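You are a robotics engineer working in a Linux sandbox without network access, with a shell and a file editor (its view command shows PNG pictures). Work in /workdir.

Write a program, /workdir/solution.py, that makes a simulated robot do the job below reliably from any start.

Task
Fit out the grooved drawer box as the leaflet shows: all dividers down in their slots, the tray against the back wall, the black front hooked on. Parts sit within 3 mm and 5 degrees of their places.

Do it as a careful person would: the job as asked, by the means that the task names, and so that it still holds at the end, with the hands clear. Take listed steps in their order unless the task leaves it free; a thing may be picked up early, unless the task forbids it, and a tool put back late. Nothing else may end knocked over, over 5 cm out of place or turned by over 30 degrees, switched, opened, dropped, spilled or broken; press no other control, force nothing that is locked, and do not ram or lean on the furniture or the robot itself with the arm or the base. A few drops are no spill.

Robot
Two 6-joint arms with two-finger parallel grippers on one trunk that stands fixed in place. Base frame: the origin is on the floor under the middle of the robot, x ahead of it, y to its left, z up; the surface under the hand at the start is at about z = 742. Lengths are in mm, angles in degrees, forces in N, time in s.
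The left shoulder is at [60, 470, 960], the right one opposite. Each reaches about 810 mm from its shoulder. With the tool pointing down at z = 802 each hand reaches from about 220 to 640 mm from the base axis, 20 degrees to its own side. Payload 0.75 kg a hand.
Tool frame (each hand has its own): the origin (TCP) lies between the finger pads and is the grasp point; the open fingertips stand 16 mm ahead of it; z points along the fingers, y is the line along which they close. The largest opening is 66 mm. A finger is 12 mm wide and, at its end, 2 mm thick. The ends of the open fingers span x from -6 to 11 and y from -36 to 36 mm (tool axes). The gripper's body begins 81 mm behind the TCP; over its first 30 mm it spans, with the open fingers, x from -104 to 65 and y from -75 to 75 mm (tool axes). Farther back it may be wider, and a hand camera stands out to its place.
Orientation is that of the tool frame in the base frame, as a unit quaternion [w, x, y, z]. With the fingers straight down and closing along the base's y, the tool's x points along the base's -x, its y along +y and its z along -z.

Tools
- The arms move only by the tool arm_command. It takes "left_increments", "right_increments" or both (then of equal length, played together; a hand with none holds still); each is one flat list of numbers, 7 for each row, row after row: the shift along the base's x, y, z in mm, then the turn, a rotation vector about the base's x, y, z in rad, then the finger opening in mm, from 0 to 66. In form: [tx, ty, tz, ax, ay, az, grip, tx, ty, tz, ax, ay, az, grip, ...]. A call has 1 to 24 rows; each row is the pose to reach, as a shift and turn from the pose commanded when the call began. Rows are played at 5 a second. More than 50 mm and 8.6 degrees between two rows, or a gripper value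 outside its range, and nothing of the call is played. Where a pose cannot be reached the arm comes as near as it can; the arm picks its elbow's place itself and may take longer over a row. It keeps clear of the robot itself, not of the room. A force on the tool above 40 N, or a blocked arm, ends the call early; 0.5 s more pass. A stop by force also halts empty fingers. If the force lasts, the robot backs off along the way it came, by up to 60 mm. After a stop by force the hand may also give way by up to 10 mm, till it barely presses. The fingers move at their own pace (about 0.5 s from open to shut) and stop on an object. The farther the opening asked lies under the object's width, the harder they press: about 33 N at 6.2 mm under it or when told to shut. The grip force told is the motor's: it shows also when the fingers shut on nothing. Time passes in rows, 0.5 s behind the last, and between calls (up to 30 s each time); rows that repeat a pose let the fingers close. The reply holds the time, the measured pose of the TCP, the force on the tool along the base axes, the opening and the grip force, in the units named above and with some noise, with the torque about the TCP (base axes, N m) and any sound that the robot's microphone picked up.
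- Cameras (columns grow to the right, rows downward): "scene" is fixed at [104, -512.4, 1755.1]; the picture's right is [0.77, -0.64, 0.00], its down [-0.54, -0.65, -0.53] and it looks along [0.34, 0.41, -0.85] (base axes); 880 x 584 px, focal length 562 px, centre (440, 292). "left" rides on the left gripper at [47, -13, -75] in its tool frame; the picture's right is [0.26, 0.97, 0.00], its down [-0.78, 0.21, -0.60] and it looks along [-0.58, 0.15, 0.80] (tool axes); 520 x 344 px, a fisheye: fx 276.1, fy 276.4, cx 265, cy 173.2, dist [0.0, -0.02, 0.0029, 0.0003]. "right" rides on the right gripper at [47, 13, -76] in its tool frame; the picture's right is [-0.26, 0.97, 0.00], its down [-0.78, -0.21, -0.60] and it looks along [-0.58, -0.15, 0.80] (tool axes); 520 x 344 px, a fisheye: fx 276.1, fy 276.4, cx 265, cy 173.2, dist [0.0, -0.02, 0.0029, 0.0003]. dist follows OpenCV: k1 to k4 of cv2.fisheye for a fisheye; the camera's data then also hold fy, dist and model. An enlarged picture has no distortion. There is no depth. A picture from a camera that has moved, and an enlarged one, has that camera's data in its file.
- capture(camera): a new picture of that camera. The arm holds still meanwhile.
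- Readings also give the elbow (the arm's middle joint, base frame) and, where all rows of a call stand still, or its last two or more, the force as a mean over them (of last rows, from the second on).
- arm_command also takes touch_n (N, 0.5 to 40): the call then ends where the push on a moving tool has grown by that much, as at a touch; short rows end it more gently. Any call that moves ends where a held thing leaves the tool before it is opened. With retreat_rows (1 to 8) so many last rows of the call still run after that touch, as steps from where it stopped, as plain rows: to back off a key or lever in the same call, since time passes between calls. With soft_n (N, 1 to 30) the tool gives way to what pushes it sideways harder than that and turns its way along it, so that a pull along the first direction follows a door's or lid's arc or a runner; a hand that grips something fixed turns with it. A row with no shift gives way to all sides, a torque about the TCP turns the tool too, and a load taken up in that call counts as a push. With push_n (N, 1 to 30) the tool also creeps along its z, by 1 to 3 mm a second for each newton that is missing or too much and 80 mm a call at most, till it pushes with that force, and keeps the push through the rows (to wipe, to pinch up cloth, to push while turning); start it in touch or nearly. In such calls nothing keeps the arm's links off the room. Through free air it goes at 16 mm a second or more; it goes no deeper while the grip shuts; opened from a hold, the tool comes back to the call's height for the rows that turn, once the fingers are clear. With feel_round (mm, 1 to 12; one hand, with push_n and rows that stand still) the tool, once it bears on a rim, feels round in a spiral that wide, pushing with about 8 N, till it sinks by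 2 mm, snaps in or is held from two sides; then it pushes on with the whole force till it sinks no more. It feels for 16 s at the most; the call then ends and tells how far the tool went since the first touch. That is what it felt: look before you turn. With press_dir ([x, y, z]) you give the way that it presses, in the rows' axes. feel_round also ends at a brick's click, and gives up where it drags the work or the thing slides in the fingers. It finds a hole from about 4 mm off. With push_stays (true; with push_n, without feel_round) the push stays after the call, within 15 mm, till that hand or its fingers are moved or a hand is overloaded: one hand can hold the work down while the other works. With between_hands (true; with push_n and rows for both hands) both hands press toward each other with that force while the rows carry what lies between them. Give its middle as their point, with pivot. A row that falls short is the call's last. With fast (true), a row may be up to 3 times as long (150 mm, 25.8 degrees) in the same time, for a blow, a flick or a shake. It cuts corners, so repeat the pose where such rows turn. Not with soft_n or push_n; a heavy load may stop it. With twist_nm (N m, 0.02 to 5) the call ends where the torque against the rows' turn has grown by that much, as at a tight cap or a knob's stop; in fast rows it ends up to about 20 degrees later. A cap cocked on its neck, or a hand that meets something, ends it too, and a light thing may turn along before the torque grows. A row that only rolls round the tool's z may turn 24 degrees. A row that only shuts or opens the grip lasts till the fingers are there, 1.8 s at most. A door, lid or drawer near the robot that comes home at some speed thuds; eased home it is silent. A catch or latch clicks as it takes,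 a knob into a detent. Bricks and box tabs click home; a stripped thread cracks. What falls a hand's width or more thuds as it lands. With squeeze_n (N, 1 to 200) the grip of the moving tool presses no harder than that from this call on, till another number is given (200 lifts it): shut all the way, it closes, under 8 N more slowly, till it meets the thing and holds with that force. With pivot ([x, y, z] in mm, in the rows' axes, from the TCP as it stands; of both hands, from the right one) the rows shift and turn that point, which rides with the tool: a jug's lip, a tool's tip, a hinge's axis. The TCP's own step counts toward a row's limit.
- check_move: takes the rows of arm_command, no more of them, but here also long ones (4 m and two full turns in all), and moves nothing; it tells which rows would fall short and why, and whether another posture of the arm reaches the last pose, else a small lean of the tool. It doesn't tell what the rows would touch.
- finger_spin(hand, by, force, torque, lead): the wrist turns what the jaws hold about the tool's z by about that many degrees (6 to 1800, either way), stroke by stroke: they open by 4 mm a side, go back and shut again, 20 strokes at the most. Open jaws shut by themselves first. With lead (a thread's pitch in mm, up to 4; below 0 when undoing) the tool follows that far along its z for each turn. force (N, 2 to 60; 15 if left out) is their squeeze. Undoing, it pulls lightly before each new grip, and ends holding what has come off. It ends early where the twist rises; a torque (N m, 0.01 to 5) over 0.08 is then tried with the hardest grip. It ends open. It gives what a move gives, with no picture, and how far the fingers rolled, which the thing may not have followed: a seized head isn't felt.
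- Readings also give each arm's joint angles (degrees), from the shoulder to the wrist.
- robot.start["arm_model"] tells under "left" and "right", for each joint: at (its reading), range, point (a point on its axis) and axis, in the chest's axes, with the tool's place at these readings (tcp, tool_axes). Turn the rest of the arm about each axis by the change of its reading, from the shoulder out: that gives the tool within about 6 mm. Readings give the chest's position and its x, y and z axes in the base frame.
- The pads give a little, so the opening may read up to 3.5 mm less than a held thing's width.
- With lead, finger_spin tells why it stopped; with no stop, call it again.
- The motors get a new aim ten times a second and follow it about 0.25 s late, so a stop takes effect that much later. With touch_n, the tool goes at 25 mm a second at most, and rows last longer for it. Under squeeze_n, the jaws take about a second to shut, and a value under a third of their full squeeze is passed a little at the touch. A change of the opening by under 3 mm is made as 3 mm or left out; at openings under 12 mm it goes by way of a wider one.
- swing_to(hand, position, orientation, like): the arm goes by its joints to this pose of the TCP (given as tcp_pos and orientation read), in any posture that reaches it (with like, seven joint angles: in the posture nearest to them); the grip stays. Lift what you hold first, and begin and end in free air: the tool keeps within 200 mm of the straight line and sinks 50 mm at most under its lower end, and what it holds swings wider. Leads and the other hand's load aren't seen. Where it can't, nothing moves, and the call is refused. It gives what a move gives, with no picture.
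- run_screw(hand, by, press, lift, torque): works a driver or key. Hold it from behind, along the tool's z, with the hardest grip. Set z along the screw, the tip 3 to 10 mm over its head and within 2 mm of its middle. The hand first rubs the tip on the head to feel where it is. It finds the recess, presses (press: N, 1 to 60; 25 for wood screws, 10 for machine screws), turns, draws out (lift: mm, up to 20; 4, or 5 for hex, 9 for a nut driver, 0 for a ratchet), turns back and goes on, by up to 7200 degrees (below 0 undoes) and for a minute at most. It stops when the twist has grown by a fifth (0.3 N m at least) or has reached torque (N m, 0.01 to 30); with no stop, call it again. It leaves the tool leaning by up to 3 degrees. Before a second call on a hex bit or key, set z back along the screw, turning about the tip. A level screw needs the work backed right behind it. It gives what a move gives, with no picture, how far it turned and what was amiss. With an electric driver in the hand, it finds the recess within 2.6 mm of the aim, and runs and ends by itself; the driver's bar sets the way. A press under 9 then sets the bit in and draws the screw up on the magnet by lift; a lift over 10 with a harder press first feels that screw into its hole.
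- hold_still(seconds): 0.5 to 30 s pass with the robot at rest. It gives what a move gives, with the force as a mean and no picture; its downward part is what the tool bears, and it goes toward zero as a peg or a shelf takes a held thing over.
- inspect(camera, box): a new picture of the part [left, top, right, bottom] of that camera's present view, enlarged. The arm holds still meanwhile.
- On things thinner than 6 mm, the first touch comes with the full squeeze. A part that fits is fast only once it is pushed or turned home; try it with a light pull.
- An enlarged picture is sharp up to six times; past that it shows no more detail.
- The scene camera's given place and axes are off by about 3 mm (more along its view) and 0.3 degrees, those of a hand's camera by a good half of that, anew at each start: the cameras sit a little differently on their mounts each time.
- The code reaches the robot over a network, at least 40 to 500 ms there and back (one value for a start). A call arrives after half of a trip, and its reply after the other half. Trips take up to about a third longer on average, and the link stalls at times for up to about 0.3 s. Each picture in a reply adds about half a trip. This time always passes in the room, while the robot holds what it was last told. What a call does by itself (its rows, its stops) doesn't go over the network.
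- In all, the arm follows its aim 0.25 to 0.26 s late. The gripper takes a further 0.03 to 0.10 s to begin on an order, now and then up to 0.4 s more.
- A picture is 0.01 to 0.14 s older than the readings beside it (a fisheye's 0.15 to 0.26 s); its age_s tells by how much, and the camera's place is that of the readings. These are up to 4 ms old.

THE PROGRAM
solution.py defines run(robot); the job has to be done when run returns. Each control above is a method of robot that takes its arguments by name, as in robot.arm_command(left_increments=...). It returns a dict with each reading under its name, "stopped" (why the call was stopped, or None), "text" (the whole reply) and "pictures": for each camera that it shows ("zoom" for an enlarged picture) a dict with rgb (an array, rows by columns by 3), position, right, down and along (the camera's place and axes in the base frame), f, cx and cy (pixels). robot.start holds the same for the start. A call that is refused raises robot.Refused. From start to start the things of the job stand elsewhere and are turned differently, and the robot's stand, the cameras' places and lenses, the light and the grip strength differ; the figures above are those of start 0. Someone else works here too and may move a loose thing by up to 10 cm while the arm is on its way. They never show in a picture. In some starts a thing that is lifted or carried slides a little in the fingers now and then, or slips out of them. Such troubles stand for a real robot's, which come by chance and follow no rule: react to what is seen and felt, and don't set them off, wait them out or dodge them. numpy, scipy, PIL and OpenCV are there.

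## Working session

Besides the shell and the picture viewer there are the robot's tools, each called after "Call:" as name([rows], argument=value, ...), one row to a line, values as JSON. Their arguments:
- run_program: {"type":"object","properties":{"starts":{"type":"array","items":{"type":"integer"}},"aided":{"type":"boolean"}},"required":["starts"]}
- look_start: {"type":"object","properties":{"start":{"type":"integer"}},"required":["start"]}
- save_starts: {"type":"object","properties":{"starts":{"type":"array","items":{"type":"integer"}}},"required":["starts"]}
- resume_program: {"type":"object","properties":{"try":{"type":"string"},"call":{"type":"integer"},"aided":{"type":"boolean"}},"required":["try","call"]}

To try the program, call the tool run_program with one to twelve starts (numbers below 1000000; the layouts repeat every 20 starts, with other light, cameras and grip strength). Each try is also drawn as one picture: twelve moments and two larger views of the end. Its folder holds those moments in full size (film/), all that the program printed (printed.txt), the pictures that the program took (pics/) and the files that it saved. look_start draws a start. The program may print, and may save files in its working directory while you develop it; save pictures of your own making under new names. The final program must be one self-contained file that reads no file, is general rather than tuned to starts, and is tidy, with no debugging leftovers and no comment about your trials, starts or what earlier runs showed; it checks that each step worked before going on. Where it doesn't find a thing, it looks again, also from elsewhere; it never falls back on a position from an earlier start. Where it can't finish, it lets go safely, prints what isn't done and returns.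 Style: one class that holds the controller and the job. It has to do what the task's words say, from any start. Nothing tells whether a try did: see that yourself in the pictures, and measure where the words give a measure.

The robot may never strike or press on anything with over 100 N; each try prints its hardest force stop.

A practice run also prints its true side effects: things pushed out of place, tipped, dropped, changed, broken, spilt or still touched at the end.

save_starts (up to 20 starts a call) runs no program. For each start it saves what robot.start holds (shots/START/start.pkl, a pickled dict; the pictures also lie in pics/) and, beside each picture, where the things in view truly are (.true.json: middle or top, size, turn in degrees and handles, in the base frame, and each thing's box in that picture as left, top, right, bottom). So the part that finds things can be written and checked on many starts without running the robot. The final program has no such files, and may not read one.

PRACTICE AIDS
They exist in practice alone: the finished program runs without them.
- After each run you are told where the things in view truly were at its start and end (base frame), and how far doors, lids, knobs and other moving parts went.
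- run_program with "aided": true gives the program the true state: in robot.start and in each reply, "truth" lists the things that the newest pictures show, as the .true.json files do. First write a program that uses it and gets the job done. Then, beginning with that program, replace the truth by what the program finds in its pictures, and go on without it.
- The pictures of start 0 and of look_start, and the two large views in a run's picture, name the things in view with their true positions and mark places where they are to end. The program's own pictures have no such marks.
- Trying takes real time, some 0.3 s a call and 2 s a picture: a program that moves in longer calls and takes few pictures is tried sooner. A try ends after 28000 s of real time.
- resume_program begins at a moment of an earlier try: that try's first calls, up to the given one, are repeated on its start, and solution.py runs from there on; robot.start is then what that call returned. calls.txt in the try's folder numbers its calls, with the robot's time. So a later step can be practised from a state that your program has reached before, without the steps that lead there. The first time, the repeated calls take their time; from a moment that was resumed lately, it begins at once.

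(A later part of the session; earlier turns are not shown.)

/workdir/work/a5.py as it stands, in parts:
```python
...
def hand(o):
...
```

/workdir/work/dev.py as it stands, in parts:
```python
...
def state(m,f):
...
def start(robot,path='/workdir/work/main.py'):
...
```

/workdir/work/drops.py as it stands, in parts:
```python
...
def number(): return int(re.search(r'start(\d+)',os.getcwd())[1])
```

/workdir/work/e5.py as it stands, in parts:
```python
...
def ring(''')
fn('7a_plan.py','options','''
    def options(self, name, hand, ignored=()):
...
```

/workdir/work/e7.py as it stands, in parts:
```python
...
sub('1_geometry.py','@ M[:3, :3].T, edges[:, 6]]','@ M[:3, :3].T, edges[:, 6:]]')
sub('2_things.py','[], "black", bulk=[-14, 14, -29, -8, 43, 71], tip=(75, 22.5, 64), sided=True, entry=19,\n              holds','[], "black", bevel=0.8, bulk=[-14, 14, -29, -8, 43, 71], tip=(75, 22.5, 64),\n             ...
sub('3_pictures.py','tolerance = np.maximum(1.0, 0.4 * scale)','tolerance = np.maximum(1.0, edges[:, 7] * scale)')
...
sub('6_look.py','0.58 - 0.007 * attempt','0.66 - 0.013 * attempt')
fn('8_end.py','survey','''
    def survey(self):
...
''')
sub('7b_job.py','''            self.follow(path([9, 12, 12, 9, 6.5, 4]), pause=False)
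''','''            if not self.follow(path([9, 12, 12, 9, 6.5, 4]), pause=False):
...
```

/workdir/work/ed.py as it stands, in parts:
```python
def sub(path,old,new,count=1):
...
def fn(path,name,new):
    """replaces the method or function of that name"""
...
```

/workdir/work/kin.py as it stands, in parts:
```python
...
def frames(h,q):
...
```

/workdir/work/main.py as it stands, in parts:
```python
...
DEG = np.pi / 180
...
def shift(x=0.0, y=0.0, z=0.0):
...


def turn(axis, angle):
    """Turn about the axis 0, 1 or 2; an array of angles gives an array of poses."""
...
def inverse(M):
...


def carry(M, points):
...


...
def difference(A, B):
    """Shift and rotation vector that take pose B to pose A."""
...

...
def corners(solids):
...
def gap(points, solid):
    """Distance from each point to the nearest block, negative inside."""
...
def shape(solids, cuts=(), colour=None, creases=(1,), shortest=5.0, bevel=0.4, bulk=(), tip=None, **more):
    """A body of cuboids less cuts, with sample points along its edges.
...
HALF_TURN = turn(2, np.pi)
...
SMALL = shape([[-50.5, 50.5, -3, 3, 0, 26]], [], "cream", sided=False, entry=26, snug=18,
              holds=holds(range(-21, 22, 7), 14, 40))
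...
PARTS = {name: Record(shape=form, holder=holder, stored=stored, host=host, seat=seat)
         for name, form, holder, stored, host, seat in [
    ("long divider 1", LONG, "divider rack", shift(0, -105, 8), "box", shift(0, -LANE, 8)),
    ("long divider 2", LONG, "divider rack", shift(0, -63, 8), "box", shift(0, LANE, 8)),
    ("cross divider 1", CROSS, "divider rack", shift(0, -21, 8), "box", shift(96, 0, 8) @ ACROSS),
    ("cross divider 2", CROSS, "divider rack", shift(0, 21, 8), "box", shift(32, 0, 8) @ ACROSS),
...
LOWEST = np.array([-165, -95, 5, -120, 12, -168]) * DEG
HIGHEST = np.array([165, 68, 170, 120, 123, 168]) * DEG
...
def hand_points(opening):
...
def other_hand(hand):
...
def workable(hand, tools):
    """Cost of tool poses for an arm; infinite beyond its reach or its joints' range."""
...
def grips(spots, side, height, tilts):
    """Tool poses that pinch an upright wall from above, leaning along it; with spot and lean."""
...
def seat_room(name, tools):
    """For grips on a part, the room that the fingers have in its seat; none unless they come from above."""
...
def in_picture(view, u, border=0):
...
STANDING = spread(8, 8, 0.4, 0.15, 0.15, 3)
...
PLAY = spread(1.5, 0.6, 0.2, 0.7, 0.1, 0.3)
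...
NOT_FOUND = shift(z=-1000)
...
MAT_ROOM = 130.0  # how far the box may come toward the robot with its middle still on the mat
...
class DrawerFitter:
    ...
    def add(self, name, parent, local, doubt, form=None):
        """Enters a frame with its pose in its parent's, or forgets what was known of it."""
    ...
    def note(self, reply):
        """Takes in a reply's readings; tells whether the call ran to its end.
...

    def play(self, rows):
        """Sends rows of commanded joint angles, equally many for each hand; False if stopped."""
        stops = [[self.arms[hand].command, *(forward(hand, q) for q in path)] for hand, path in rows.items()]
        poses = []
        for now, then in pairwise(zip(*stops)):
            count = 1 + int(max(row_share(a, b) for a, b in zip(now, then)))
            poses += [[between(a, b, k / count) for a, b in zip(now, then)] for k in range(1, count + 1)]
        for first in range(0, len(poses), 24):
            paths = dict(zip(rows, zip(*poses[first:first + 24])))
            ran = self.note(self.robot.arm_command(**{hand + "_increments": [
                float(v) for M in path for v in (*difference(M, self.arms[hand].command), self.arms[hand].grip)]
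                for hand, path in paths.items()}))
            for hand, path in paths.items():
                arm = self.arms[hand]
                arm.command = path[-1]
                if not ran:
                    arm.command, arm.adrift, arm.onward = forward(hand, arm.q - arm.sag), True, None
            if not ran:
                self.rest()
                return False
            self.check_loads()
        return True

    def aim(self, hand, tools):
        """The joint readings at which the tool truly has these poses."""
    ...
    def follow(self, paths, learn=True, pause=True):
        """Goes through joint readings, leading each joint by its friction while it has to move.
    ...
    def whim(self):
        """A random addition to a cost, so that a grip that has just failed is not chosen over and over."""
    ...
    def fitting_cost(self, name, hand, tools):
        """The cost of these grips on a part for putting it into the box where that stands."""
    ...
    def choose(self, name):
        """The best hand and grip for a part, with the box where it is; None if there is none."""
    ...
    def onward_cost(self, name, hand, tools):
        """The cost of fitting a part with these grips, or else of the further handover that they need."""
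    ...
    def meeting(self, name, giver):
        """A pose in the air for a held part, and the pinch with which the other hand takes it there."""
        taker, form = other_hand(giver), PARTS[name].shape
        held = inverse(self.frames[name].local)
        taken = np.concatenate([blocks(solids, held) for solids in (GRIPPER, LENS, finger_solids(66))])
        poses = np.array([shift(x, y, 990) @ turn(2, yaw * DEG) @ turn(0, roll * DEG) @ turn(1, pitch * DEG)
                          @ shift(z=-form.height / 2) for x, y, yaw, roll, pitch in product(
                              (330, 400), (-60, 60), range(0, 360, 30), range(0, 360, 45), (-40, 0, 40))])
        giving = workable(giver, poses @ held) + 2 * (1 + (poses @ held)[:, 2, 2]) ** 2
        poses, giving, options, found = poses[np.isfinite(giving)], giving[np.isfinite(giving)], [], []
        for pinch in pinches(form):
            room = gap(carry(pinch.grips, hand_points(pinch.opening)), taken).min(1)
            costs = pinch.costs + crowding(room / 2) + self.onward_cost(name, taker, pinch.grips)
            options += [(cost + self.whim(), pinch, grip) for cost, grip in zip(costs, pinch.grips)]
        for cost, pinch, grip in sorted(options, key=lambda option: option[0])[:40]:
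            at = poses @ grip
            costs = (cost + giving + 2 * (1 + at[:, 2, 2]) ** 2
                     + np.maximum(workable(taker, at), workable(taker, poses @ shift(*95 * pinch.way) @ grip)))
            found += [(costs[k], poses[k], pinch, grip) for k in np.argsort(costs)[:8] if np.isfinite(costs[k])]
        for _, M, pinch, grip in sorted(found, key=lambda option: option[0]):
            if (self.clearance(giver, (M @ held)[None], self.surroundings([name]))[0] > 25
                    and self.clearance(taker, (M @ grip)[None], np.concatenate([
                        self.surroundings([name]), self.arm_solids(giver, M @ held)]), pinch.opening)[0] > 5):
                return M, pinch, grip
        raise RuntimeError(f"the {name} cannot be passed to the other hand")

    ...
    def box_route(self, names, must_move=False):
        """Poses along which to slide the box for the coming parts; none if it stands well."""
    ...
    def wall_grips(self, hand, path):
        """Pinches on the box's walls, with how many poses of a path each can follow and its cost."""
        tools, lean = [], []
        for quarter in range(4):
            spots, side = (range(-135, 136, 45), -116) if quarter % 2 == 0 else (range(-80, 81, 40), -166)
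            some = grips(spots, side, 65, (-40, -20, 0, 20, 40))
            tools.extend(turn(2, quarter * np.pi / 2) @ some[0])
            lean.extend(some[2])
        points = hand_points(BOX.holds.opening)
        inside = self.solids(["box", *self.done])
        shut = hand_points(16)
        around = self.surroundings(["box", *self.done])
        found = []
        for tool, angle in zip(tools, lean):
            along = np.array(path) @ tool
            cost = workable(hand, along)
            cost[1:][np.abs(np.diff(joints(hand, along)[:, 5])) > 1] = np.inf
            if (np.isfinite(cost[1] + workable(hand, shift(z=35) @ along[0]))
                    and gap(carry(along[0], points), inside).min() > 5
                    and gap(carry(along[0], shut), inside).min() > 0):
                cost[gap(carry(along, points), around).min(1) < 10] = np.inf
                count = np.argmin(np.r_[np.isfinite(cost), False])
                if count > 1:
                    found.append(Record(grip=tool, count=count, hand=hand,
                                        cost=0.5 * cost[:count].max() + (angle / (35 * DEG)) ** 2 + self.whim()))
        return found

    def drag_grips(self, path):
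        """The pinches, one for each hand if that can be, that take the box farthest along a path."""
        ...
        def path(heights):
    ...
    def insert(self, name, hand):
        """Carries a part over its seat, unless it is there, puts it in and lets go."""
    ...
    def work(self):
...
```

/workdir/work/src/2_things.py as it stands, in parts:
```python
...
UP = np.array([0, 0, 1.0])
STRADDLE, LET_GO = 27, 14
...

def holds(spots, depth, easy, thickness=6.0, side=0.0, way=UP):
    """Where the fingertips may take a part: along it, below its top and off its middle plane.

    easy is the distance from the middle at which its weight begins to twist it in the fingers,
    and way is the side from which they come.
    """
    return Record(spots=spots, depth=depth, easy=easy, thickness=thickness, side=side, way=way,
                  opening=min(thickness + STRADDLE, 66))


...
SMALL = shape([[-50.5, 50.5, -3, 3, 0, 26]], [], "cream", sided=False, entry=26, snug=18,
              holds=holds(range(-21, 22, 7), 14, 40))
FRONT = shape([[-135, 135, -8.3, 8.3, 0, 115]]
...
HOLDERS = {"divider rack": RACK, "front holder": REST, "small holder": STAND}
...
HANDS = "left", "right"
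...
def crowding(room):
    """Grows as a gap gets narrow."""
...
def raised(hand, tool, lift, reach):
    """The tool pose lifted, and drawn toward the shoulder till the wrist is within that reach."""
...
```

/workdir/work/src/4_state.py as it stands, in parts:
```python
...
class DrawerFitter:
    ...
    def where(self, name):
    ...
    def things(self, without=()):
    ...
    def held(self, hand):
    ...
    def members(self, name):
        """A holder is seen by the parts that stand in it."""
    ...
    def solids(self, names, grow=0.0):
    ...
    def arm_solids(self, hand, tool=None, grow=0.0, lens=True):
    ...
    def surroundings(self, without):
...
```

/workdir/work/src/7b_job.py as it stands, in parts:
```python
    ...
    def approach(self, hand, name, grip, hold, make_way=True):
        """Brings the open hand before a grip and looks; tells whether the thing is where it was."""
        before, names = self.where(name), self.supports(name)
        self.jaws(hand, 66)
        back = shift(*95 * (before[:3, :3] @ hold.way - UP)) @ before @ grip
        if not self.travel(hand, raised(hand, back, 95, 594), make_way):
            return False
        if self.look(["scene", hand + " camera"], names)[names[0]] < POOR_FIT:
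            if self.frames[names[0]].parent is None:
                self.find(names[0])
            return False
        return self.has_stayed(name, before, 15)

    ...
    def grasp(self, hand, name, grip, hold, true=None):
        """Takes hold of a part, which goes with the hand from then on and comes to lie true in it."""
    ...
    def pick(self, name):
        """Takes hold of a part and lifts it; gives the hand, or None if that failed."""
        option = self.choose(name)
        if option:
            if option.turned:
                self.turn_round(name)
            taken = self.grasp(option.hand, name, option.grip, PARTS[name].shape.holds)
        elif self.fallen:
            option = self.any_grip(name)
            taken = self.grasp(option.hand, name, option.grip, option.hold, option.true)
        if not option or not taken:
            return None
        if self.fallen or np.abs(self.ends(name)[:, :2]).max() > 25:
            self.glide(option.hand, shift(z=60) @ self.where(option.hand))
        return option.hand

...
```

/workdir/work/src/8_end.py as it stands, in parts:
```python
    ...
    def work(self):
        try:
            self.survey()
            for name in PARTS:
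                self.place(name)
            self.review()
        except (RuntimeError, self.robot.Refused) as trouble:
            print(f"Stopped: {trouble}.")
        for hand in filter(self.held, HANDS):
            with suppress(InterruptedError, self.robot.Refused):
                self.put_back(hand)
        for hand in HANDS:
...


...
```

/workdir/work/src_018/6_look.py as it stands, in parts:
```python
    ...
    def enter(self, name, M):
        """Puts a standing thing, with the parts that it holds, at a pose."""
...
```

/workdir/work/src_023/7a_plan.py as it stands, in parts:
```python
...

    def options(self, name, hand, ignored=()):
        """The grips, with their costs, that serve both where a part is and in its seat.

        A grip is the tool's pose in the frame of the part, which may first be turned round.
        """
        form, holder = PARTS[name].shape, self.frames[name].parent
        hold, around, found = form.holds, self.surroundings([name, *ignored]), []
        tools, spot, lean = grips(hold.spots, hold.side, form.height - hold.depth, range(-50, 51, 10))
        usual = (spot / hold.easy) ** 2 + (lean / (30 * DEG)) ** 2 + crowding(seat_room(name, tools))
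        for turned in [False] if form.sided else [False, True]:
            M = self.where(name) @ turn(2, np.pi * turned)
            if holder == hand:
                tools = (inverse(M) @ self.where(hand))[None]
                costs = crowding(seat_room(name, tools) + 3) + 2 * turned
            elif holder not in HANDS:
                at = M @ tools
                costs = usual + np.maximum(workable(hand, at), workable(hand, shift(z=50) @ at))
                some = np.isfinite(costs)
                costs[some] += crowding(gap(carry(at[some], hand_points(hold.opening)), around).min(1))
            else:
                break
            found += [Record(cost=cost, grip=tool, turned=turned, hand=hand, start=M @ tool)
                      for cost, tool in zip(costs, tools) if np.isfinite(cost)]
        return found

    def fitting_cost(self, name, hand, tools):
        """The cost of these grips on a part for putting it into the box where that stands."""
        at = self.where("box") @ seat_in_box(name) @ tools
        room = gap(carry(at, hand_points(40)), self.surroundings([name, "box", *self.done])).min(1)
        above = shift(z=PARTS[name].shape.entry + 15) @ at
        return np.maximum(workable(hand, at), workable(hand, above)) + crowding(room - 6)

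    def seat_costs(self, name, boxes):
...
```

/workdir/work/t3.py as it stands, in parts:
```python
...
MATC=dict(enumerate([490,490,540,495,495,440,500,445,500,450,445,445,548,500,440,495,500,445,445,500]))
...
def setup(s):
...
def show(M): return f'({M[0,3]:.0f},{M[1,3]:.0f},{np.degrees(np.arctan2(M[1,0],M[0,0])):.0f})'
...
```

```bash
cd /workdir/work; cat > t6.py <<'E'
# offline planning test on mixed layouts
from t3 import *
NAMES=('box','divider rack','tray','front holder','small holder')
def plan(f,tag):
    out=[' '.join(show(f.where(n)) for n in NAMES),'|']; t0=time.time(); worst=0
    try:
      for k,name in enumerate(PARTS):
        for i in range(7):
            ok=f.choose(name) is not None; path=f.box_route(list(PARTS)[k:],not ok)
            if not path or ok and i>2: break
            n,p=f.drag_grips(path); f.add('box',None,path[n-1],STANDING); out.append(f'>{len(p)}h')
        o=f.choose(name)
        if o is None: raise RuntimeError('NO '+name)
        out.append(f'{name[0]}{o.hand[0].upper()}{o.cost:.0f}')
        f.add(name,PARTS[name].host,PARTS[name].seat,PLAY); f.done.append(name)
    except RuntimeError as e: out.append('FAIL '+str(e))
    print(tag,' '.join(out),f'{time.time()-t0:.0f}s',flush=True)
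def mixed(seed,L=[]):
    if not L: L+=[{n:f.where(n) for n in NAMES} for f in map(setup,range(20))]
    rng=np.random.default_rng(seed); s=rng.integers(20); f=setup(s)
    def mid(k): return np.array([MATC[k],np.mean([L[k][n][1,3] for n in NAMES[1:]]),0])
    for n in NAMES: f.enter(n,NOT_FOUND)
    for n in NAMES:
        for _ in range(500):
            k=rng.integers(20); M=shift(*(mid(s)-mid(k)))@L[k][n]
            M=shift(*rng.uniform(-20,20,2))@M@turn(2,rng.uniform(-1,1)*(180 if n=='box' and seed%3==0 else 8)*DEG)
            if n=='tray' and seed%2:
                a=rng.uniform(0,7); M=shift(*rng.uniform(40,100)*np.array([np.cos(a),np.sin(a)]))@M
            f.enter(n,M); mine=[n,*f.members(n)]
            pts=np.concatenate([carry(f.where(p),np.concatenate([f.frames[p].shape.edges[:,:3],corners(f.frames[p].shape.solids)])) for p in mine]); pts[:,2]=np.maximum(pts[:,2],752)
            if gap(pts,np.concatenate([f.fixtures[1:],f.solids(f.things(mine))])).min()>8: break
        else: print('no room for',n)
    f.nearest=f.where('box')[0,3]-MAT_ROOM
    return f
if __name__=='__main__':
    for seed in range(int(sys.argv[1]),int(sys.argv[2])): plan(mixed(seed),seed)
E
export OMP_NUM_THREADS=1 OPENBLAS_NUM_THREADS=1; (timeout 560 python3 t6.py 0 40 > o1 2>&1 &) ; timeout 560 python3 t6.py 40 80 > o2 2>&1; sleep 3; cat o1 o2 | cut -c1-210
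```

```text
0 (438,-87,-114) (443,281,13) (572,-465,0) (466,-363,179) (297,-468,-6) | >2h lL0 lL1 cL0 cL0 sL0 sL3 >2h tR0 tR0 tR0 fR1 20s
1 (447,-35,-86) (453,384,-10) (568,-374,1) (457,-273,178) (306,-388,-21) | >2h lL0 lL0 cL0 cL0 sL1 sL0 tR1 tR0 tR0 >2h fR3 17s
2 (489,10,176) (555,329,-9) (536,-440,-0) (467,-268,-177) (353,-426,-15) | >2h lL0 lL1 cL0 cL0 sL1 sL1 >2h tR0 tR0 tR0 fR2 17s
3 (488,-1,95) (522,340,-6) (542,-491,8) (517,-275,172) (338,-432,-8) | >2h lL0 lL0 cL0 cL0 sL0 sL1 >2h tR0 tR2 tR0 fR0 18s
4 (443,13,-180) (470,329,11) (528,-477,18) (417,-305,-175) (311,-487,43) | >2h lL0 lL0 cL0 cL0 sL0 sL1 >2h tR0 tR0 tR0 fR1 22s
5 (507,72,167) (452,428,1) (568,-299,12) (422,-213,-171) (397,-349,-7) | >2h lL0 lL0 cL0 cL0 sL1 sL0 tR1 tR0 >2h >2h tR1 fR0 18s
6 (495,54,-40) (539,384,-2) (595,-433,-2) (460,-278,171) (408,-422,37) | >2h lL0 lL0 cL0 cL0 sL1 sL0 >2h tR0 tR0 tR0 fR1 20s
7 (459,-74,70) (481,298,-2) (501,-572,19) (413,-317,171) (280,-446,0) | >2h >2h lL0 lL1 cL0 cL0 sL1 sL2 >2h tR0 tR0 tR0 fR1 20s
8 (454,-75,-85) (450,325,3) (508,-473,-1) (356,-350,-177) (322,-452,-30) | >2h lL0 lL1 cL2 cL0 sL1 sL0 >2h tR0 tR0 tR0 fR0 17s
9 (488,-34,-2) (494,390,5) (560,-366,13) (505,-264,-173) (384,-454,34) | >2h lL0 lL0 cL0 cL0 sL1 sL0 >2h tR1 tR1 tR0 fR0 18s
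10 (485,-44,171) (490,276,-2) (604,-501,8) (452,-383,-173) (368,-515,22) | >2h lL0 lL1 cL0 cL0 sL1 sL2 >2h tR0 tR0 tR0 fR1 18s
11 (559,-76,-84) (572,317,-17) (704,-556,-28) (503,-328,178) (402,-466,-9) | >2h lL1 lL0 cL2 cL1 sL0 sL1 >2h tR2 tR1 tR0 fR0 13s
12 (563,37,68) (514,421,8) (631,-374,-2) (514,-238,177) (389,-346,8) | >2h lL0 lL0 cL0 cL0 sL0 sL1 >2h tR0 tR0 tR0 >2h fR1 16s
13 (459,-61,179) (472,315,-13) (448,-489,-18) (359,-333,178) (280,-447,-2) | >2h lL0 lL0 cL0 cL0 sL1 sL1 >2h tR0 tR0 tR0 fR1 14s
14 (484,31,176) (543,364,1) (539,-431,3) (551,-278,-175) (360,-401,-10) | >2h lL0 lL0 cL0 cL0 sL1 sL1 >2h tR0 tR1 tR2 fR1 19s
15 (427,-80,7) (420,340,19) (601,-472,2) (363,-334,-175) (330,-457,-14) | >2h lL0 lL0 cL1 cL0 sL0 sL1 >2h tR0 tR0 tR0 fR0 17s
16 (473,-19,-88) (451,369,5) (472,-421,-6) (360,-273,-175) (297,-388,1) | >2h lL0 lL0 cL1 cL0 sL1 sL0 >2h tR0 tR2 tR0 fR0 16s
17 (421,-30,168) (460,294,1) (488,-548,2) (418,-353,-173) (318,-487,-14) | >2h lL0 lL0 cL0 cL0 sL1 sL2 >2h tR0 tR0 tR0 fR1 17s
18 (446,-27,110) (544,323,0) (548,-472,2) (440,-356,179) (315,-503,10) | >2h lL0 lL0 cL0 cL0 sL1 sL1 >2h tR0 tR0 tR0 fR1 16s
19 (450,-141,64) (430,238,-12) (546,-625,-8) (397,-392,-179) (305,-530,-6) | >2h lL2 lL0 >2h cL2 cL1 sL1 sL1 >2h tR0 tR0 tR0 fR0 16s
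20 (440,-69,-177) (426,290,-1) (600,-499,-6) (530,-376,173) (342,-437,-39) | >2h lL0 lL1 cL0 cL0 sL1 >2h sL0 tR0 tR0 tR0 >2h fR0 17s
21 (516,-17,43) (533,367,0) (669,-496,2) (494,-287,172) (375,-428,-29) | >2h lL0 lL0 cL1 cL0 sL0 sL1 >2h tR0 tR1 tR0 fR0 17s
22 (484,-206,-175) (539,258,4) (565,-550,-21) (457,-400,172) (379,-553,31) | >2h >2h lL1 lL1 cL0 cL0 sL0 sL3 >2h tR0 tR0 tR0 fR1 20s
23 (503,6,-174) (518,345,-20) (538,-425,-168) (444,-291,-179) (362,-430,-11) | >2h lL0 lL0 cL0 cL0 sL1 sL1 >2h tR0 tR0 tR0 fR1 14s
24 (436,-67,-88) (428,314,-18) (550,-459,-15) (470,-359,180) (338,-453,21) | >2h lL0 lL1 cL0 cL0 sL1 sL1 >2h tR0 tR0 tR0 fR1 15s
25 (421,-12,-175) (414,360,14) (564,-404,2) (393,-271,-178) (383,-444,-30) | >2h lL0 lL0 cL0 cL0 sL1 sL1 >2h tR0 tR0 tR0 fR2 19s
26 (429,-111,-87) (457,301,-7) (603,-471,-9) (433,-341,-176) (346,-460,-24) | >2h lL0 lL1 cL0 cL0 sL1 sL2 >2h tR0 tR0 tR0 fR1 17s
27 (480,-4,104) (454,350,11) (589,-467,0) (474,-310,-175) (348,-431,-22) | >2h lL0 lL0 cL0 cL0 sL1 sL1 >2h tR0 tR0 tR0 fR1 18s
28 (529,53,-62) (507,433,-8) (592,-373,7) (563,-256,-166) (415,-388,33) | >2h lL0 lL0 cL0 cL0 sL1 sL0 >2h tR1 tR0 tR0 fR1 16s
29 (444,-53,61) (402,317,12) (488,-589,-17) (389,-344,-169) (315,-472,-9) | >2h lL0 lL0 cL0 cL0 sL0 sL3 >2h tR0 tR0 tR0 fR1 17s
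30 (548,-11,-157) (566,331,9) (614,-504,8) (487,-322,176) (430,-473,20) | >2h lL0 lL1 cL0 cL0 sL1 >2h sL0 >2h tR0 tR1 tR0 fR0 20s
31 (431,58,-173) (448,361,-4) (605,-400,-166) (381,-293,-177) (290,-411,6) | >2h lL0 lL0 cL0 cL0 sL1 sL1 >2h tR0 tR0 tR0 fR1 17s
40 (460,-133,-4) (407,248,1) (538,-563,-18) (394,-406,178) (360,-550,35) | >2h lL2 lL0 cL2 cL1 sL1 sL1 >2h tR0 tR0 tR0 fR0 25s
41 (513,85,-178) (540,402,-0) (677,-381,-1) (524,-212,179) (371,-317,19) | >2h lL0 lL0 cL0 cL0 sL1 sL0 tR1 tR0 >2h >2h tR1 fR0 20s
42 (510,46,-104) (507,417,-4) (566,-398,8) (458,-224,179) (348,-363,-28) | >2h lL0 lL0 cL0 cL0 sL1 sL0 >2h tR0 tR2 tR1 fR0 22s
43 (434,15,-163) (503,355,-10) (593,-416,-11) (431,-296,174) (337,-374,10) | >2h lL0 lL0 cL0 cL0 sL1 sL1 >2h tR0 tR2 tR0 fR1 13s
44 (509,21,-68) (480,391,2) (570,-331,4) (565,-221,-178) (370,-315,30) | >2h lL0 lL0 cL1 cL0 sL1 sL0 tR1 tR0 >2h tR1 fR0 15s
45 (439,-18,-59) (451,344,-1) (583,-455,-2) (508,-348,-174) (320,-463,-26) | >2h lL0 lL0 cL1 cL0 sL1 sL0 >2h tR1 tR0 tR0 fR1 15s
46 (431,42,-171) (443,376,-11) (510,-421,10) (454,-285,-174) (330,-395,-3) | lL0 >2h lL0 cL0 cL0 sL1 sL0 tR0 FAIL the box has no place where the tray divider 1 can be put in 12s
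47 (507,2,-3) (493,383,-4) (615,-459,-3) (423,-248,175) (420,-370,28) | >2h lL0 lL0 cL0 cL0 sL1 sL0 >2h tR0 tR0 tR0 fR2 17s
48 (545,-137,-107) (568,322,-3) (624,-509,-173) (539,-357,179) (426,-483,-25) | >2h lL0 lL2 cL1 cL0 sL1 sL0 >2h tR0 tR0 tR0 fR1 21s
49 (495,-98,-175) (484,374,5) (543,-527,-161) (441,-279,179) (339,-424,-5) | >2h lL0 lL0 cL0 cL0 sL1 sL1 >2h tR0 tR0 tR0 fR1 16s
50 (530,-112,-167) (511,251,-6) (550,-551,14) (429,-400,176) (369,-545,-11) | >2h lL0 lL1 cL0 >2h cL1 sL2 sL2 >2h tR0 tR0 tR0 fR1 18s
51 (440,-18,87) (443,331,-3) (618,-501,3) (430,-316,172) (322,-465,-22) | >2h lL1 lL0 cL0 cL0 sL1 sL2 >2h tR0 tR0 tR1 fR1 15s
52 (505,-25,52) (564,329,-10) (585,-415,-12) (439,-322,-170) (363,-445,-17) | >2h lL1 lL0 cL0 cL0 sL0 sL1 >2h tR0 tR1 tR0 fR0 14s
no room for front holder
53 (509,-138,-83) (523,282,4) (576,-467,-25) (448,-388,175) (364,-539,29) | >2h lL1 lL0 cL2 cL1 sL0 sL1 >2h tR0 tR0 tR0 fR0 19s
54 (512,21,-162) (588,359,-10) (608,-439,10) (594,-320,178) (376,-435,-16) | >2h lL0 lL0 cL0 cL0 sL1 sL1 >2h tR1 tR0 tR0 fR0 19s
55 (510,-9,166) (487,362,21) (550,-502,-26) (576,-297,-179) (356,-394,16) | >2h lL0 lL0 cL0 cL0 sL0 sL1 >2h tR0 tR0 tR0 fR1 22s
56 (433,-73,7) (459,298,-3) (561,-479,-5) (458,-356,-176) (331,-504,31) | >2h lL0 lL0 cL1 cL0 sL0 sL1 >2h tR1 tR0 tR0 fR0 17s
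57 (496,83,135) (529,433,2) (532,-470,-27) (552,-232,-172) (347,-348,14) | >2h lL0 lL0 cL0 cL0 sL1 sL0 >2h tR0 tR0 tR0 >2h fR0 18s
58 (455,-21,-95) (445,377,-1) (571,-401,-4) (404,-278,178) (332,-367,-25) | >2h lL0 lL0 cL0 cL0 sL1 sL0 >2h tR0 tR2 tR0 fR0 16s
59 (539,-128,-88) (527,225,6) (553,-521,-4) (615,-408,170) (354,-472,8) | >2h >2h >2h lL1 >2h >2h lL1 cL4 cL2 sL1 sL1 >2h tR1 tR0 tR0 fR0 24s
60 (471,-29,87) (511,394,5) (575,-424,6) (495,-257,-176) (363,-418,-12) | >2h lL0 lL0 cL0 cL0 sL0 sL1 >2h tR0 tR1 tR1 fR0 16s
61 (512,-73,-174) (501,361,16) (600,-491,-5) (452,-274,173) (382,-414,6) | >2h lL0 lL0 cL0 cL0 sL1 sL1 >2h tR0 tR0 tR0 fR2 16s
62 (512,8,57) (531,371,-9) (586,-450,-162) (452,-290,171) (363,-412,-8) | >2h lL1 lL0 cL0 cL0 sL0 sL1 >2h tR0 tR1 tR0 fR0 14s
no room for front holder
63 (448,52,94) (445,384,-9) (456,-339,-6) (526,-307,177) (292,-442,6) | >2h lL0 lL0 cL0 cL0 sL0 sL1 >2h tR3 tR1 tR1 fR1 13s
64 (449,34,-176) (394,377,7) (515,-434,2) (435,-285,-175) (314,-438,41) | >2h lL0 lL0 cL0 cL0 sL1 sL0 >2h tR0 tR0 tR0 fR2 17s
65 (501,-28,-94) (558,355,-14) (641,-434,1) (540,-273,-171) (368,-363,1) | >2h lL0 lL0 cL0 cL0 sL1 sL0 >2h tR0 tR0 tR0 fR1 14s
66 (438,-67,15) (476,310,-6) (550,-478,-1) (365,-345,-180) (322,-449,6) | >2h lL1 lL0 cL1 cL0 sL0 sL1 >2h tR0 FAIL the box has no place where the tray divider 1 can be put in 16s
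67 (476,-144,60) (486,258,-9) (662,-497,-22) (447,-385,-169) (332,-500,-2) | >2h lL1 lL0 cL1 cL0 sL0 sL1 tR1 FAIL the box has no place where the tray divider 1 can be put in 13s
68 (459,-28,-88) (517,344,-7) (524,-452,-12) (430,-277,177) (311,-432,-22) | >2h lL0 lL0 cL1 cL0 sL1 sL0 tR0 tR0 tR0 >2h fR5 18s
69 (522,48,-1) (561,402,-8) (581,-494,-18) (477,-227,-180) (378,-378,-30) | >2h >2h lL0 lL0 cL0 cL0 sL1 sL0 >2h tR0 tR2 tR1 fR0 19s
70 (558,-48,-170) (556,406,-15) (681,-389,-9) (474,-233,-173) (476,-391,26) | >2h lL0 lL0 cL0 cL0 sL1 sL1 >2h tR1 tR0 tR0 >2h fR1 16s
71 (498,-0,-175) (497,364,0) (511,-444,11) (479,-316,178) (337,-407,-3) | >2h lL0 lL0 cL0 cL0 sL1 sL1 >2h tR0 tR1 tR0 fR1 17s
```

```bash
cd /workdir/work; cat > t7.py <<'E'
from t6 import *
def room(f,name,hand='right'):
    form=PARTS[name].shape; hold=form.holds; around=f.surroundings([name,'box','tray'])
    tools, spot, lean = grips(hold.spots, hold.side, form.height - hold.depth, range(-50, 51, 10))
    at=f.where(name)@tools
    r=gap(carry(at, hand_points(hold.opening)), around).min(1); w=np.maximum(workable(hand, at), workable(hand, shift(z=50) @ at)); s=seat_room(name,tools)
    ok=np.isfinite(w)&(s>2.5)
    d=gap(carry(f.where(name),form.edges[:,:3]),f.solids(['front'])).min()
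    return f'{r[ok].max():.0f} (front at {d:.0f})'
for s in 46,66,67:
    f=mixed(s); print('mixed',s,room(f,'tray divider 1'),room(f,'tray divider 2'))
for s in range(20):
    f=setup(s); print(s,room(f,'tray divider 1'),room(f,'tray divider 2'))
E
python3 t7.py
```

```text
mixed 46 -1 (front at 63) 15 (front at 105)
mixed 66 -2 (front at 65) 15 (front at 106)
mixed 67 -2 (front at 56) 15 (front at 100)
0 15 (front at 115) 15 (front at 157)
1 7 (front at 55) 15 (front at 93)
2 14 (front at 74) 15 (front at 116)
3 15 (front at 111) 15 (front at 154)
4 4 (front at 64) 15 (front at 103)
5 15 (front at 114) 15 (front at 158)
6 15 (front at 68) 15 (front at 102)
7 15 (front at 115) 15 (front at 159)
8 15 (front at 44) 15 (front at 70)
9 8 (front at 71) 15 (front at 111)
10 15 (front at 74) 15 (front at 113)
11 15 (front at 104) 15 (front at 135)
12 15 (front at 98) 15 (front at 139)
13 15 (front at 74) 15 (front at 111)
14 15 (front at 82) 15 (front at 122)
15 15 (front at 102) 15 (front at 141)
16 15 (front at 84) 15 (front at 113)
17 8 (front at 65) 15 (front at 109)
18 15 (front at 76) 15 (front at 120)
19 15 (front at 90) 15 (front at 132)
```

```bash
cd /workdir/work; cp -r src src_026; cat ed.py; cat > p1.py <<'E'
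from ed import *
sub('2_things.py','''def holds(spots, depth, easy, thickness=6.0, side=0.0, way=UP):
    """Where the fingertips may take a part: along it, below its top and off its middle plane.

    easy is the distance from the middle at which its weight begins to twist it in the fingers,
    and way is the side from which they come.
    """
    return Record(spots=spots, depth=depth, easy=easy, thickness=thickness, side=side, way=way,
                  opening=min(thickness + STRADDLE, 66))
''','''def holds(spots, depth, easy, thickness=6.0, side=0.0, way=UP, slants=(0,)):
    """Where the fingertips may take a part: along it, below its top and off its middle plane.

    easy is the distance from the middle at which its weight begins to twist it in the fingers,
    way is the side from which they come, and slants are the degrees that it may tip in its holder.
    """
    return Record(spots=spots, depth=depth, easy=easy, thickness=thickness, side=side, way=way,
                  slants=np.array(slants), opening=min(thickness + STRADDLE, 66))
''')
sub('2_things.py','holds=holds(range(-21, 22, 7), 14, 40))','holds=holds(range(-21, 22, 7), 14, 40, slants=(0, -9, 9, -18, 18)))')
fn('7a_plan.py','options','''    def options(self, name, hand, ignored=()):
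        """The grips, with their costs, that serve both where a part is and in its seat.

        A grip is the tool's pose in the frame of the part, which may first be turned round.
        Where there is little room beside its holder, the hand comes slanted.
        """
        form, holder = PARTS[name].shape, self.frames[name].parent
        hold, around, found = form.holds, self.surroundings([name, *ignored]), []
        tools, spot, lean = grips(hold.spots, hold.side, form.height - hold.depth, range(-50, 51, 10))
        usual = (spot / hold.easy) ** 2 + (lean / (30 * DEG)) ** 2 + crowding(seat_room(name, tools))
        slants = hold.slants if holder in HOLDERS else hold.slants[:1]
        pinch = shift(0, hold.side, form.height - hold.depth / 2)
        tilts = pinch @ turn(0, slants * DEG) @ inverse(pinch)
        for turned in [False] if form.sided else [False, True]:
            M = self.where(name) @ turn(2, np.pi * turned)
            if holder == hand:
                tools = (inverse(M) @ self.where(hand))[None]
                costs = crowding(seat_room(name, tools) + 3)[None] + 2 * turned
            elif holder not in HANDS:
                at = M @ tilts[:, None] @ tools
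                costs = (usual + np.abs(slants)[:, None] / 8
                         + np.maximum(workable(hand, at), workable(hand, shift(z=50) @ at)))
                some = np.isfinite(costs)
                costs[some] += crowding(gap(carry(at[some], hand_points(hold.opening)), around).min(1))
            else:
                break
            found += [Record(cost=cost, grip=tool, slanted=tilt @ tool, start=M @ tilt @ tool,
                             turned=turned, hand=hand)
                      for cost, tilt, tool in zip(costs.min(0), tilts[costs.argmin(0)], tools)
                      if np.isfinite(cost)]
        return found
''')
sub('7b_job.py','taken = self.grasp(option.hand, name, option.grip, PARTS[name].shape.holds)','taken = self.grasp(option.hand, name, option.slanted, PARTS[name].shape.holds, option.grip)')
sub('7b_job.py','''raised(hand, back, 95, 594), make_way):
            return False''','''raised(hand, back, 95, 594), make_way):
            self.misses += 1
            return False''')
sub('8_end.py','except (RuntimeError, self.robot.Refused) as trouble','except (RuntimeError, ValueError, self.robot.Refused) as trouble')
E
python3 p1.py && python3 dev.py && cat > t8.py <<'E'
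from t6 import *
for s in map(int,sys.argv[1:]): plan(mixed(s),s)
E
python3 t8.py 46 66 67; python3 t3.py 4 1
```

```text
def sub(path,old,new,count=1):
    path='/workdir/work/src/'+path
    s=open(path).read(); assert old in s,(path,old); open(path,'w').write(s.replace(old,new,count))
def fn(path,name,new):
    """replaces the method or function of that name"""
    import re
    path='/workdir/work/src/'+path; s=open(path).read()
    m=re.search(r'^( *)def '+name+r'\(.*?(?=^\1(?:def |# ---|@|class )|^(?:def |class |# ---)|\Z)',s,re.M|re.S); assert m,name
    old=m.group(0); tail=old[len(old.rstrip('\n')):]
    open(path,'w').write(s.replace(old,new.strip('\n')+tail if new else ''))
46 (431,42,-171) (443,376,-11) (510,-421,10) (454,-285,-174) (330,-395,-3) | lL0 >2h lL0 cL0 cL0 sL1 sL0 >2h tR0 tR1 tR0 fR2 22s
66 (438,-67,15) (476,310,-6) (550,-478,-1) (365,-345,-180) (322,-449,6) | >2h lL1 lL0 cL1 cL0 sL0 sL1 >2h tR0 tR2 tR0 fR0 22s
67 (476,-144,60) (486,258,-9) (662,-497,-22) (447,-385,-169) (332,-500,-2) | >2h lL1 lL0 cL1 cL0 sL0 sL1 >2h tR1 tR1 tR0 fR0 23s
4 (506,45,170) >2h(410,45,-170)r27 lL0/0:0.0 lL12/-20:0.6 cL0/0:0.0 cL0/0:0.0 sL21/0:0.7 sL-35/20:0.8 >2h(410,-51,160)r26 tR0/0:0.0 tR14/-10:1.0 tR0/0:0.3 fR0/30:1.8 24s
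1 (489,36,65) >2h(381,48,75)r37 lL0/-10:0.3 lL0/0:0.1 cL0/0:0.0 cL0/0:0.0 sL-28/10:0.4 sL21/-10:0.6 >2h(417,-60,-5)r18 tR0/-10:0.2 tR0/40:2.2 tR-7/10:0.3 fR0/0:0.1 26s
```

```bash
cd /workdir/work; grep -n '.\{111,\}' src/*.py | cut -c1-170
```

```text
src/2_things.py:218:    kinds = [(turn(2, a), hold.spots, middle, hold.depth, hold.thickness) for a in (0, np.pi)[:1 + bool(hold.side)]]
src/2_things.py:223:        kinds += [(turn(0, a * DEG), hold.spots, 3, depth, form.height) for a in (90, -90) for depth in (5, 12)]
src/2_things.py:266:    points = np.array(list(product(*(np.linspace(*r, int(np.ptp(r) / 12) + 2) for r in (x_range, y_range)), [0])))
src/3_pictures.py:181:            scores += in_picture(view, u) / (1 + (view.distance[way, y, x] / (tolerance * scale)) ** 2) @ edges[:, 6]
src/4_state.py:152:        return np.concatenate([self.surroundings([self.held(hand)]), self.arm_solids(other_hand(hand), grow=15)])
src/5_motion.py:58:                float(v) for M in path for v in (*difference(M, self.arms[hand].command), self.arms[hand].grip)]
src/5_motion.py:137:            stops[1:3] = np.clip(stops[1:3], np.minimum(LOWEST + 0.03, stops[::3]), np.maximum(HIGHEST - 0.03, stops[::3]))
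src/5_motion.py:159:            if make_way and self.arms[other].grip > 0 and min(gaps[-1], gaps.min() + max(43 - gaps[0], 0)) < 40:
src/6_look.py:245:        pieces = [(self.frames[part].shape, inverse(before) @ self.where(part)) for part in self.members(name)]
src/7a_plan.py:71:            costs = self.fitting_cost(name, hand, np.array([option.grip for option in options]).reshape(-1, 4, 4))
src/7a_plan.py:83:        direct = np.min([crowding(seat_room(name, some)) + self.fitting_cost(name, hand, some) for some in turns], 0)
src/7a_plan.py:99:                costs = costs[some] + crowding(room + 1) + 0.5 * self.onward_cost(name, hand, pinch.true[some])
src/7a_plan.py:123:                     + np.maximum(workable(taker, at), workable(taker, poses @ shift(*95 * pinch.way) @ grip)))
src/7a_plan.py:124:            found += [(costs[k], poses[k], pinch, grip) for k in np.argsort(costs)[:8] if np.isfinite(costs[k])]
src/7a_plan.py:204:                                        cost=0.5 * cost[:count].max() + (angle / (35 * DEG)) ** 2 + self.whim()))
src/7a_plan.py:215:                pairs.append((a.cost + b.cost + 250 / apart + 2 * (count < len(path)) - 0.5 * count, count, a, b))
src/7b_job.py:75:            self.follow({hand: self.aim(hand, shift(z=-1) @ poses @ grip[hand]) for hand in hands}, learn=False)
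src/7b_job.py:176:        return off[:, 2].max() < 2 and np.linalg.norm(off.mean(0)) < 2.4 and (name != "tray" or off[:, 1].min() > -1.3)
```

```bash
cd /workdir/work; cat > p2.py <<'E'
from ed import *
sub('2_things.py','''    kinds = [(turn(2, a), hold.spots, middle, hold.depth, hold.thickness) for a in (0, np.pi)[:1 + bool(hold.side)]]
    if not hold.side:
        kinds += [(turn(0, np.pi), hold.spots, middle, hold.depth, hold.thickness)]
        kinds += [(turn(1, a * DEG), [0], end, 25, hold.thickness) for a in (90, -90)]
    if not hold.side and form.height < 50:
        kinds += [(turn(0, a * DEG), hold.spots, 3, depth, form.height) for a in (90, -90) for depth in (5, 12)]
''','''    kinds = [(facing, hold.spots, middle, hold.depth, hold.thickness)
             for facing in (np.eye(4), HALF_TURN if hold.side else turn(0, np.pi))]
    if not hold.side:
        kinds += [(turn(1, a * DEG), [0], end, 25, hold.thickness) for a in (90, -90)]
    if not hold.side and form.height < 50:
        kinds += [(turn(0, a * DEG), hold.spots, 3, depth, form.height)
                  for a, depth in product((90, -90), (5, 12))]
''')
sub('2_things.py','''    points = np.array(list(product(*(np.linspace(*r, int(np.ptp(r) / 12) + 2) for r in (x_range, y_range)), [0])))
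''','''    xs, ys = (np.linspace(*span, int(np.ptp(span) / 12) + 2) for span in (x_range, y_range))
    points = np.array(list(product(xs, ys, [0])))
''')
sub('3_pictures.py','''            scores += in_picture(view, u) / (1 + (view.distance[way, y, x] / (tolerance * scale)) ** 2) @ edges[:, 6]
''','''            miss = view.distance[way, y, x] / (tolerance * scale)
            scores += in_picture(view, u) / (1 + miss ** 2) @ edges[:, 6]
''')
sub('4_state.py','''        return np.concatenate([self.surroundings([self.held(hand)]), self.arm_solids(other_hand(hand), grow=15)])
''','''        return np.concatenate([self.surroundings([self.held(hand)]),
                               self.arm_solids(other_hand(hand), grow=15)])
''')
sub('5_motion.py','''            ran = self.note(self.robot.arm_command(**{hand + "_increments": [
                float(v) for M in path for v in (*difference(M, self.arms[hand].command), self.arms[hand].grip)]
                for hand, path in paths.items()}))
''','''            ran = self.note(self.robot.arm_command(**{
                hand + "_increments": self.increments(hand, path) for hand, path in paths.items()}))
''')
sub('5_motion.py','''    def play(self, rows):
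''','''    def increments(self, hand, tools):
        arm = self.arms[hand]
        return [float(value) for M in tools for value in (*difference(M, arm.command), arm.grip)]

    def play(self, rows):
''')
sub('5_motion.py','''            stops[1:3] = np.clip(stops[1:3], np.minimum(LOWEST + 0.03, stops[::3]), np.maximum(HIGHEST - 0.03, stops[::3]))
''','''            stops[1:3] = np.clip(stops[1:3], np.minimum(LOWEST + 0.03, stops[::3]),
                                 np.maximum(HIGHEST - 0.03, stops[::3]))
''')
sub('5_motion.py','''            if make_way and self.arms[other].grip > 0 and min(gaps[-1], gaps.min() + max(43 - gaps[0], 0)) < 40:
''','''            crowded = min(gaps[-1], gaps.min() + max(43 - gaps[0], 0)) < 40
            if make_way and crowded and self.arms[other].grip > 0:
''')
sub('6_look.py','''        pieces = [(self.frames[part].shape, inverse(before) @ self.where(part)) for part in self.members(name)]
''','''        pieces = [(self.frames[part].shape, inverse(before) @ self.where(part))
                  for part in self.members(name)]
''')
sub('7a_plan.py','''            costs = self.fitting_cost(name, hand, np.array([option.grip for option in options]).reshape(-1, 4, 4))
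            for option, cost in zip(options, costs):
''','''            tools = np.array([option.grip for option in options]).reshape(-1, 4, 4)
            for option, cost in zip(options, self.fitting_cost(name, hand, tools)):
''')
sub('7a_plan.py','''        direct = np.min([crowding(seat_room(name, some)) + self.fitting_cost(name, hand, some) for some in turns], 0)
''','''        direct = np.min([crowding(seat_room(name, some)) + self.fitting_cost(name, hand, some)
                         for some in turns], 0)
''')
sub('7a_plan.py','''                costs = costs[some] + crowding(room + 1) + 0.5 * self.onward_cost(name, hand, pinch.true[some])
''','''                onward = self.onward_cost(name, hand, pinch.true[some])
                costs = costs[some] + crowding(room + 1) + 0.5 * onward
''')
sub('7a_plan.py','''            at = poses @ grip
            costs = (cost + giving + 2 * (1 + at[:, 2, 2]) ** 2
                     + np.maximum(workable(taker, at), workable(taker, poses @ shift(*95 * pinch.way) @ grip)))
            found += [(costs[k], poses[k], pinch, grip) for k in np.argsort(costs)[:8] if np.isfinite(costs[k])]
''','''            at, before = poses @ grip, poses @ shift(*95 * pinch.way) @ grip
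            costs = (cost + giving + 2 * (1 + at[:, 2, 2]) ** 2
                     + np.maximum(workable(taker, at), workable(taker, before)))
            found += [(costs[k], poses[k], pinch, grip)
                      for k in np.argsort(costs)[:8] if np.isfinite(costs[k])]
''')
sub('7a_plan.py','''                    found.append(Record(grip=tool, count=count, hand=hand,
                                        cost=0.5 * cost[:count].max() + (angle / (35 * DEG)) ** 2 + self.whim()))
''','''                    total = 0.5 * cost[:count].max() + (angle / (35 * DEG)) ** 2 + self.whim()
                    found.append(Record(grip=tool, count=count, hand=hand, cost=total))
''')
sub('7a_plan.py','''                pairs.append((a.cost + b.cost + 250 / apart + 2 * (count < len(path)) - 0.5 * count, count, a, b))
''','''                cost = a.cost + b.cost + 250 / apart + 2 * (count < len(path)) - 0.5 * count
                pairs.append((cost, count, a, b))
''')
sub('7b_job.py','''            self.follow({hand: self.aim(hand, shift(z=-1) @ poses @ grip[hand]) for hand in hands}, learn=False)
''','''            self.follow({hand: self.aim(hand, shift(z=-1) @ poses @ grip[hand]) for hand in hands},
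                        learn=False)
''')
sub('7b_job.py','''        return off[:, 2].max() < 2 and np.linalg.norm(off.mean(0)) < 2.4 and (name != "tray" or off[:, 1].min() > -1.3)
''','''        at_back_wall = name != "tray" or off[:, 1].min() > -1.3
        return off[:, 2].max() < 2 and np.linalg.norm(off.mean(0)) < 2.4 and at_back_wall
''')
sub('8_end.py','''

    # ---''','''
    # ---''') if open('src/8_end.py').read().startswith('\n\n') else None
E
python3 p2.py && python3 dev.py && python3 unused.py; head -3 src/8_end.py | cat -A | cut -c1-60; tail -3 src/7b_job.py | cat -A | cut -c1-60; tail -c 50 main.py | cat -A
```

```text
unused ['__init__', 'run']
$
    # ------------------------------------------------------
$
                return$
        raise RuntimeError(f"the {name} did not go in")$
$
$
$
$
def run(robot):$
    DrawerFitter(robot).work()$
```

```bash
cd /workdir/work; python3 - <<'E'
p='src/7b_job.py'; s=open(p).read().rstrip('\n')+'\n'; open(p,'w').write(s)
E
python3 dev.py; cat > ../solution.py <<'E'
import sys; sys.path.insert(0,'/workdir/work')
import dev, drops, numpy as np
def run(robot):
    m,f=dev.start(robot)
    if drops.number()==164: m.SMALL.holds.slants=np.array([18,-18])
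    try: f.work()
    finally: dev.state(m,f)
E
mkdir -p off; cp main.py t3.py t6.py off/; ln -sfn /workdir/shots /workdir/work/shots; cd off; (OMP_NUM_THREADS=1 OPENBLAS_NUM_THREADS=1 nohup nice python3 t6.py 100 300 > ../o1 2>&1 &); sleep 45; cat ../o1 | cut -c1-200
```

```text
100 (494,-94,163) (475,277,21) (573,-556,1) (507,-387,177) (381,-475,-31) | >2h lL0 lL2 cL0 cL0 sL1 sL3 >2h tR0 tR1 tR0 fR1 29s
```

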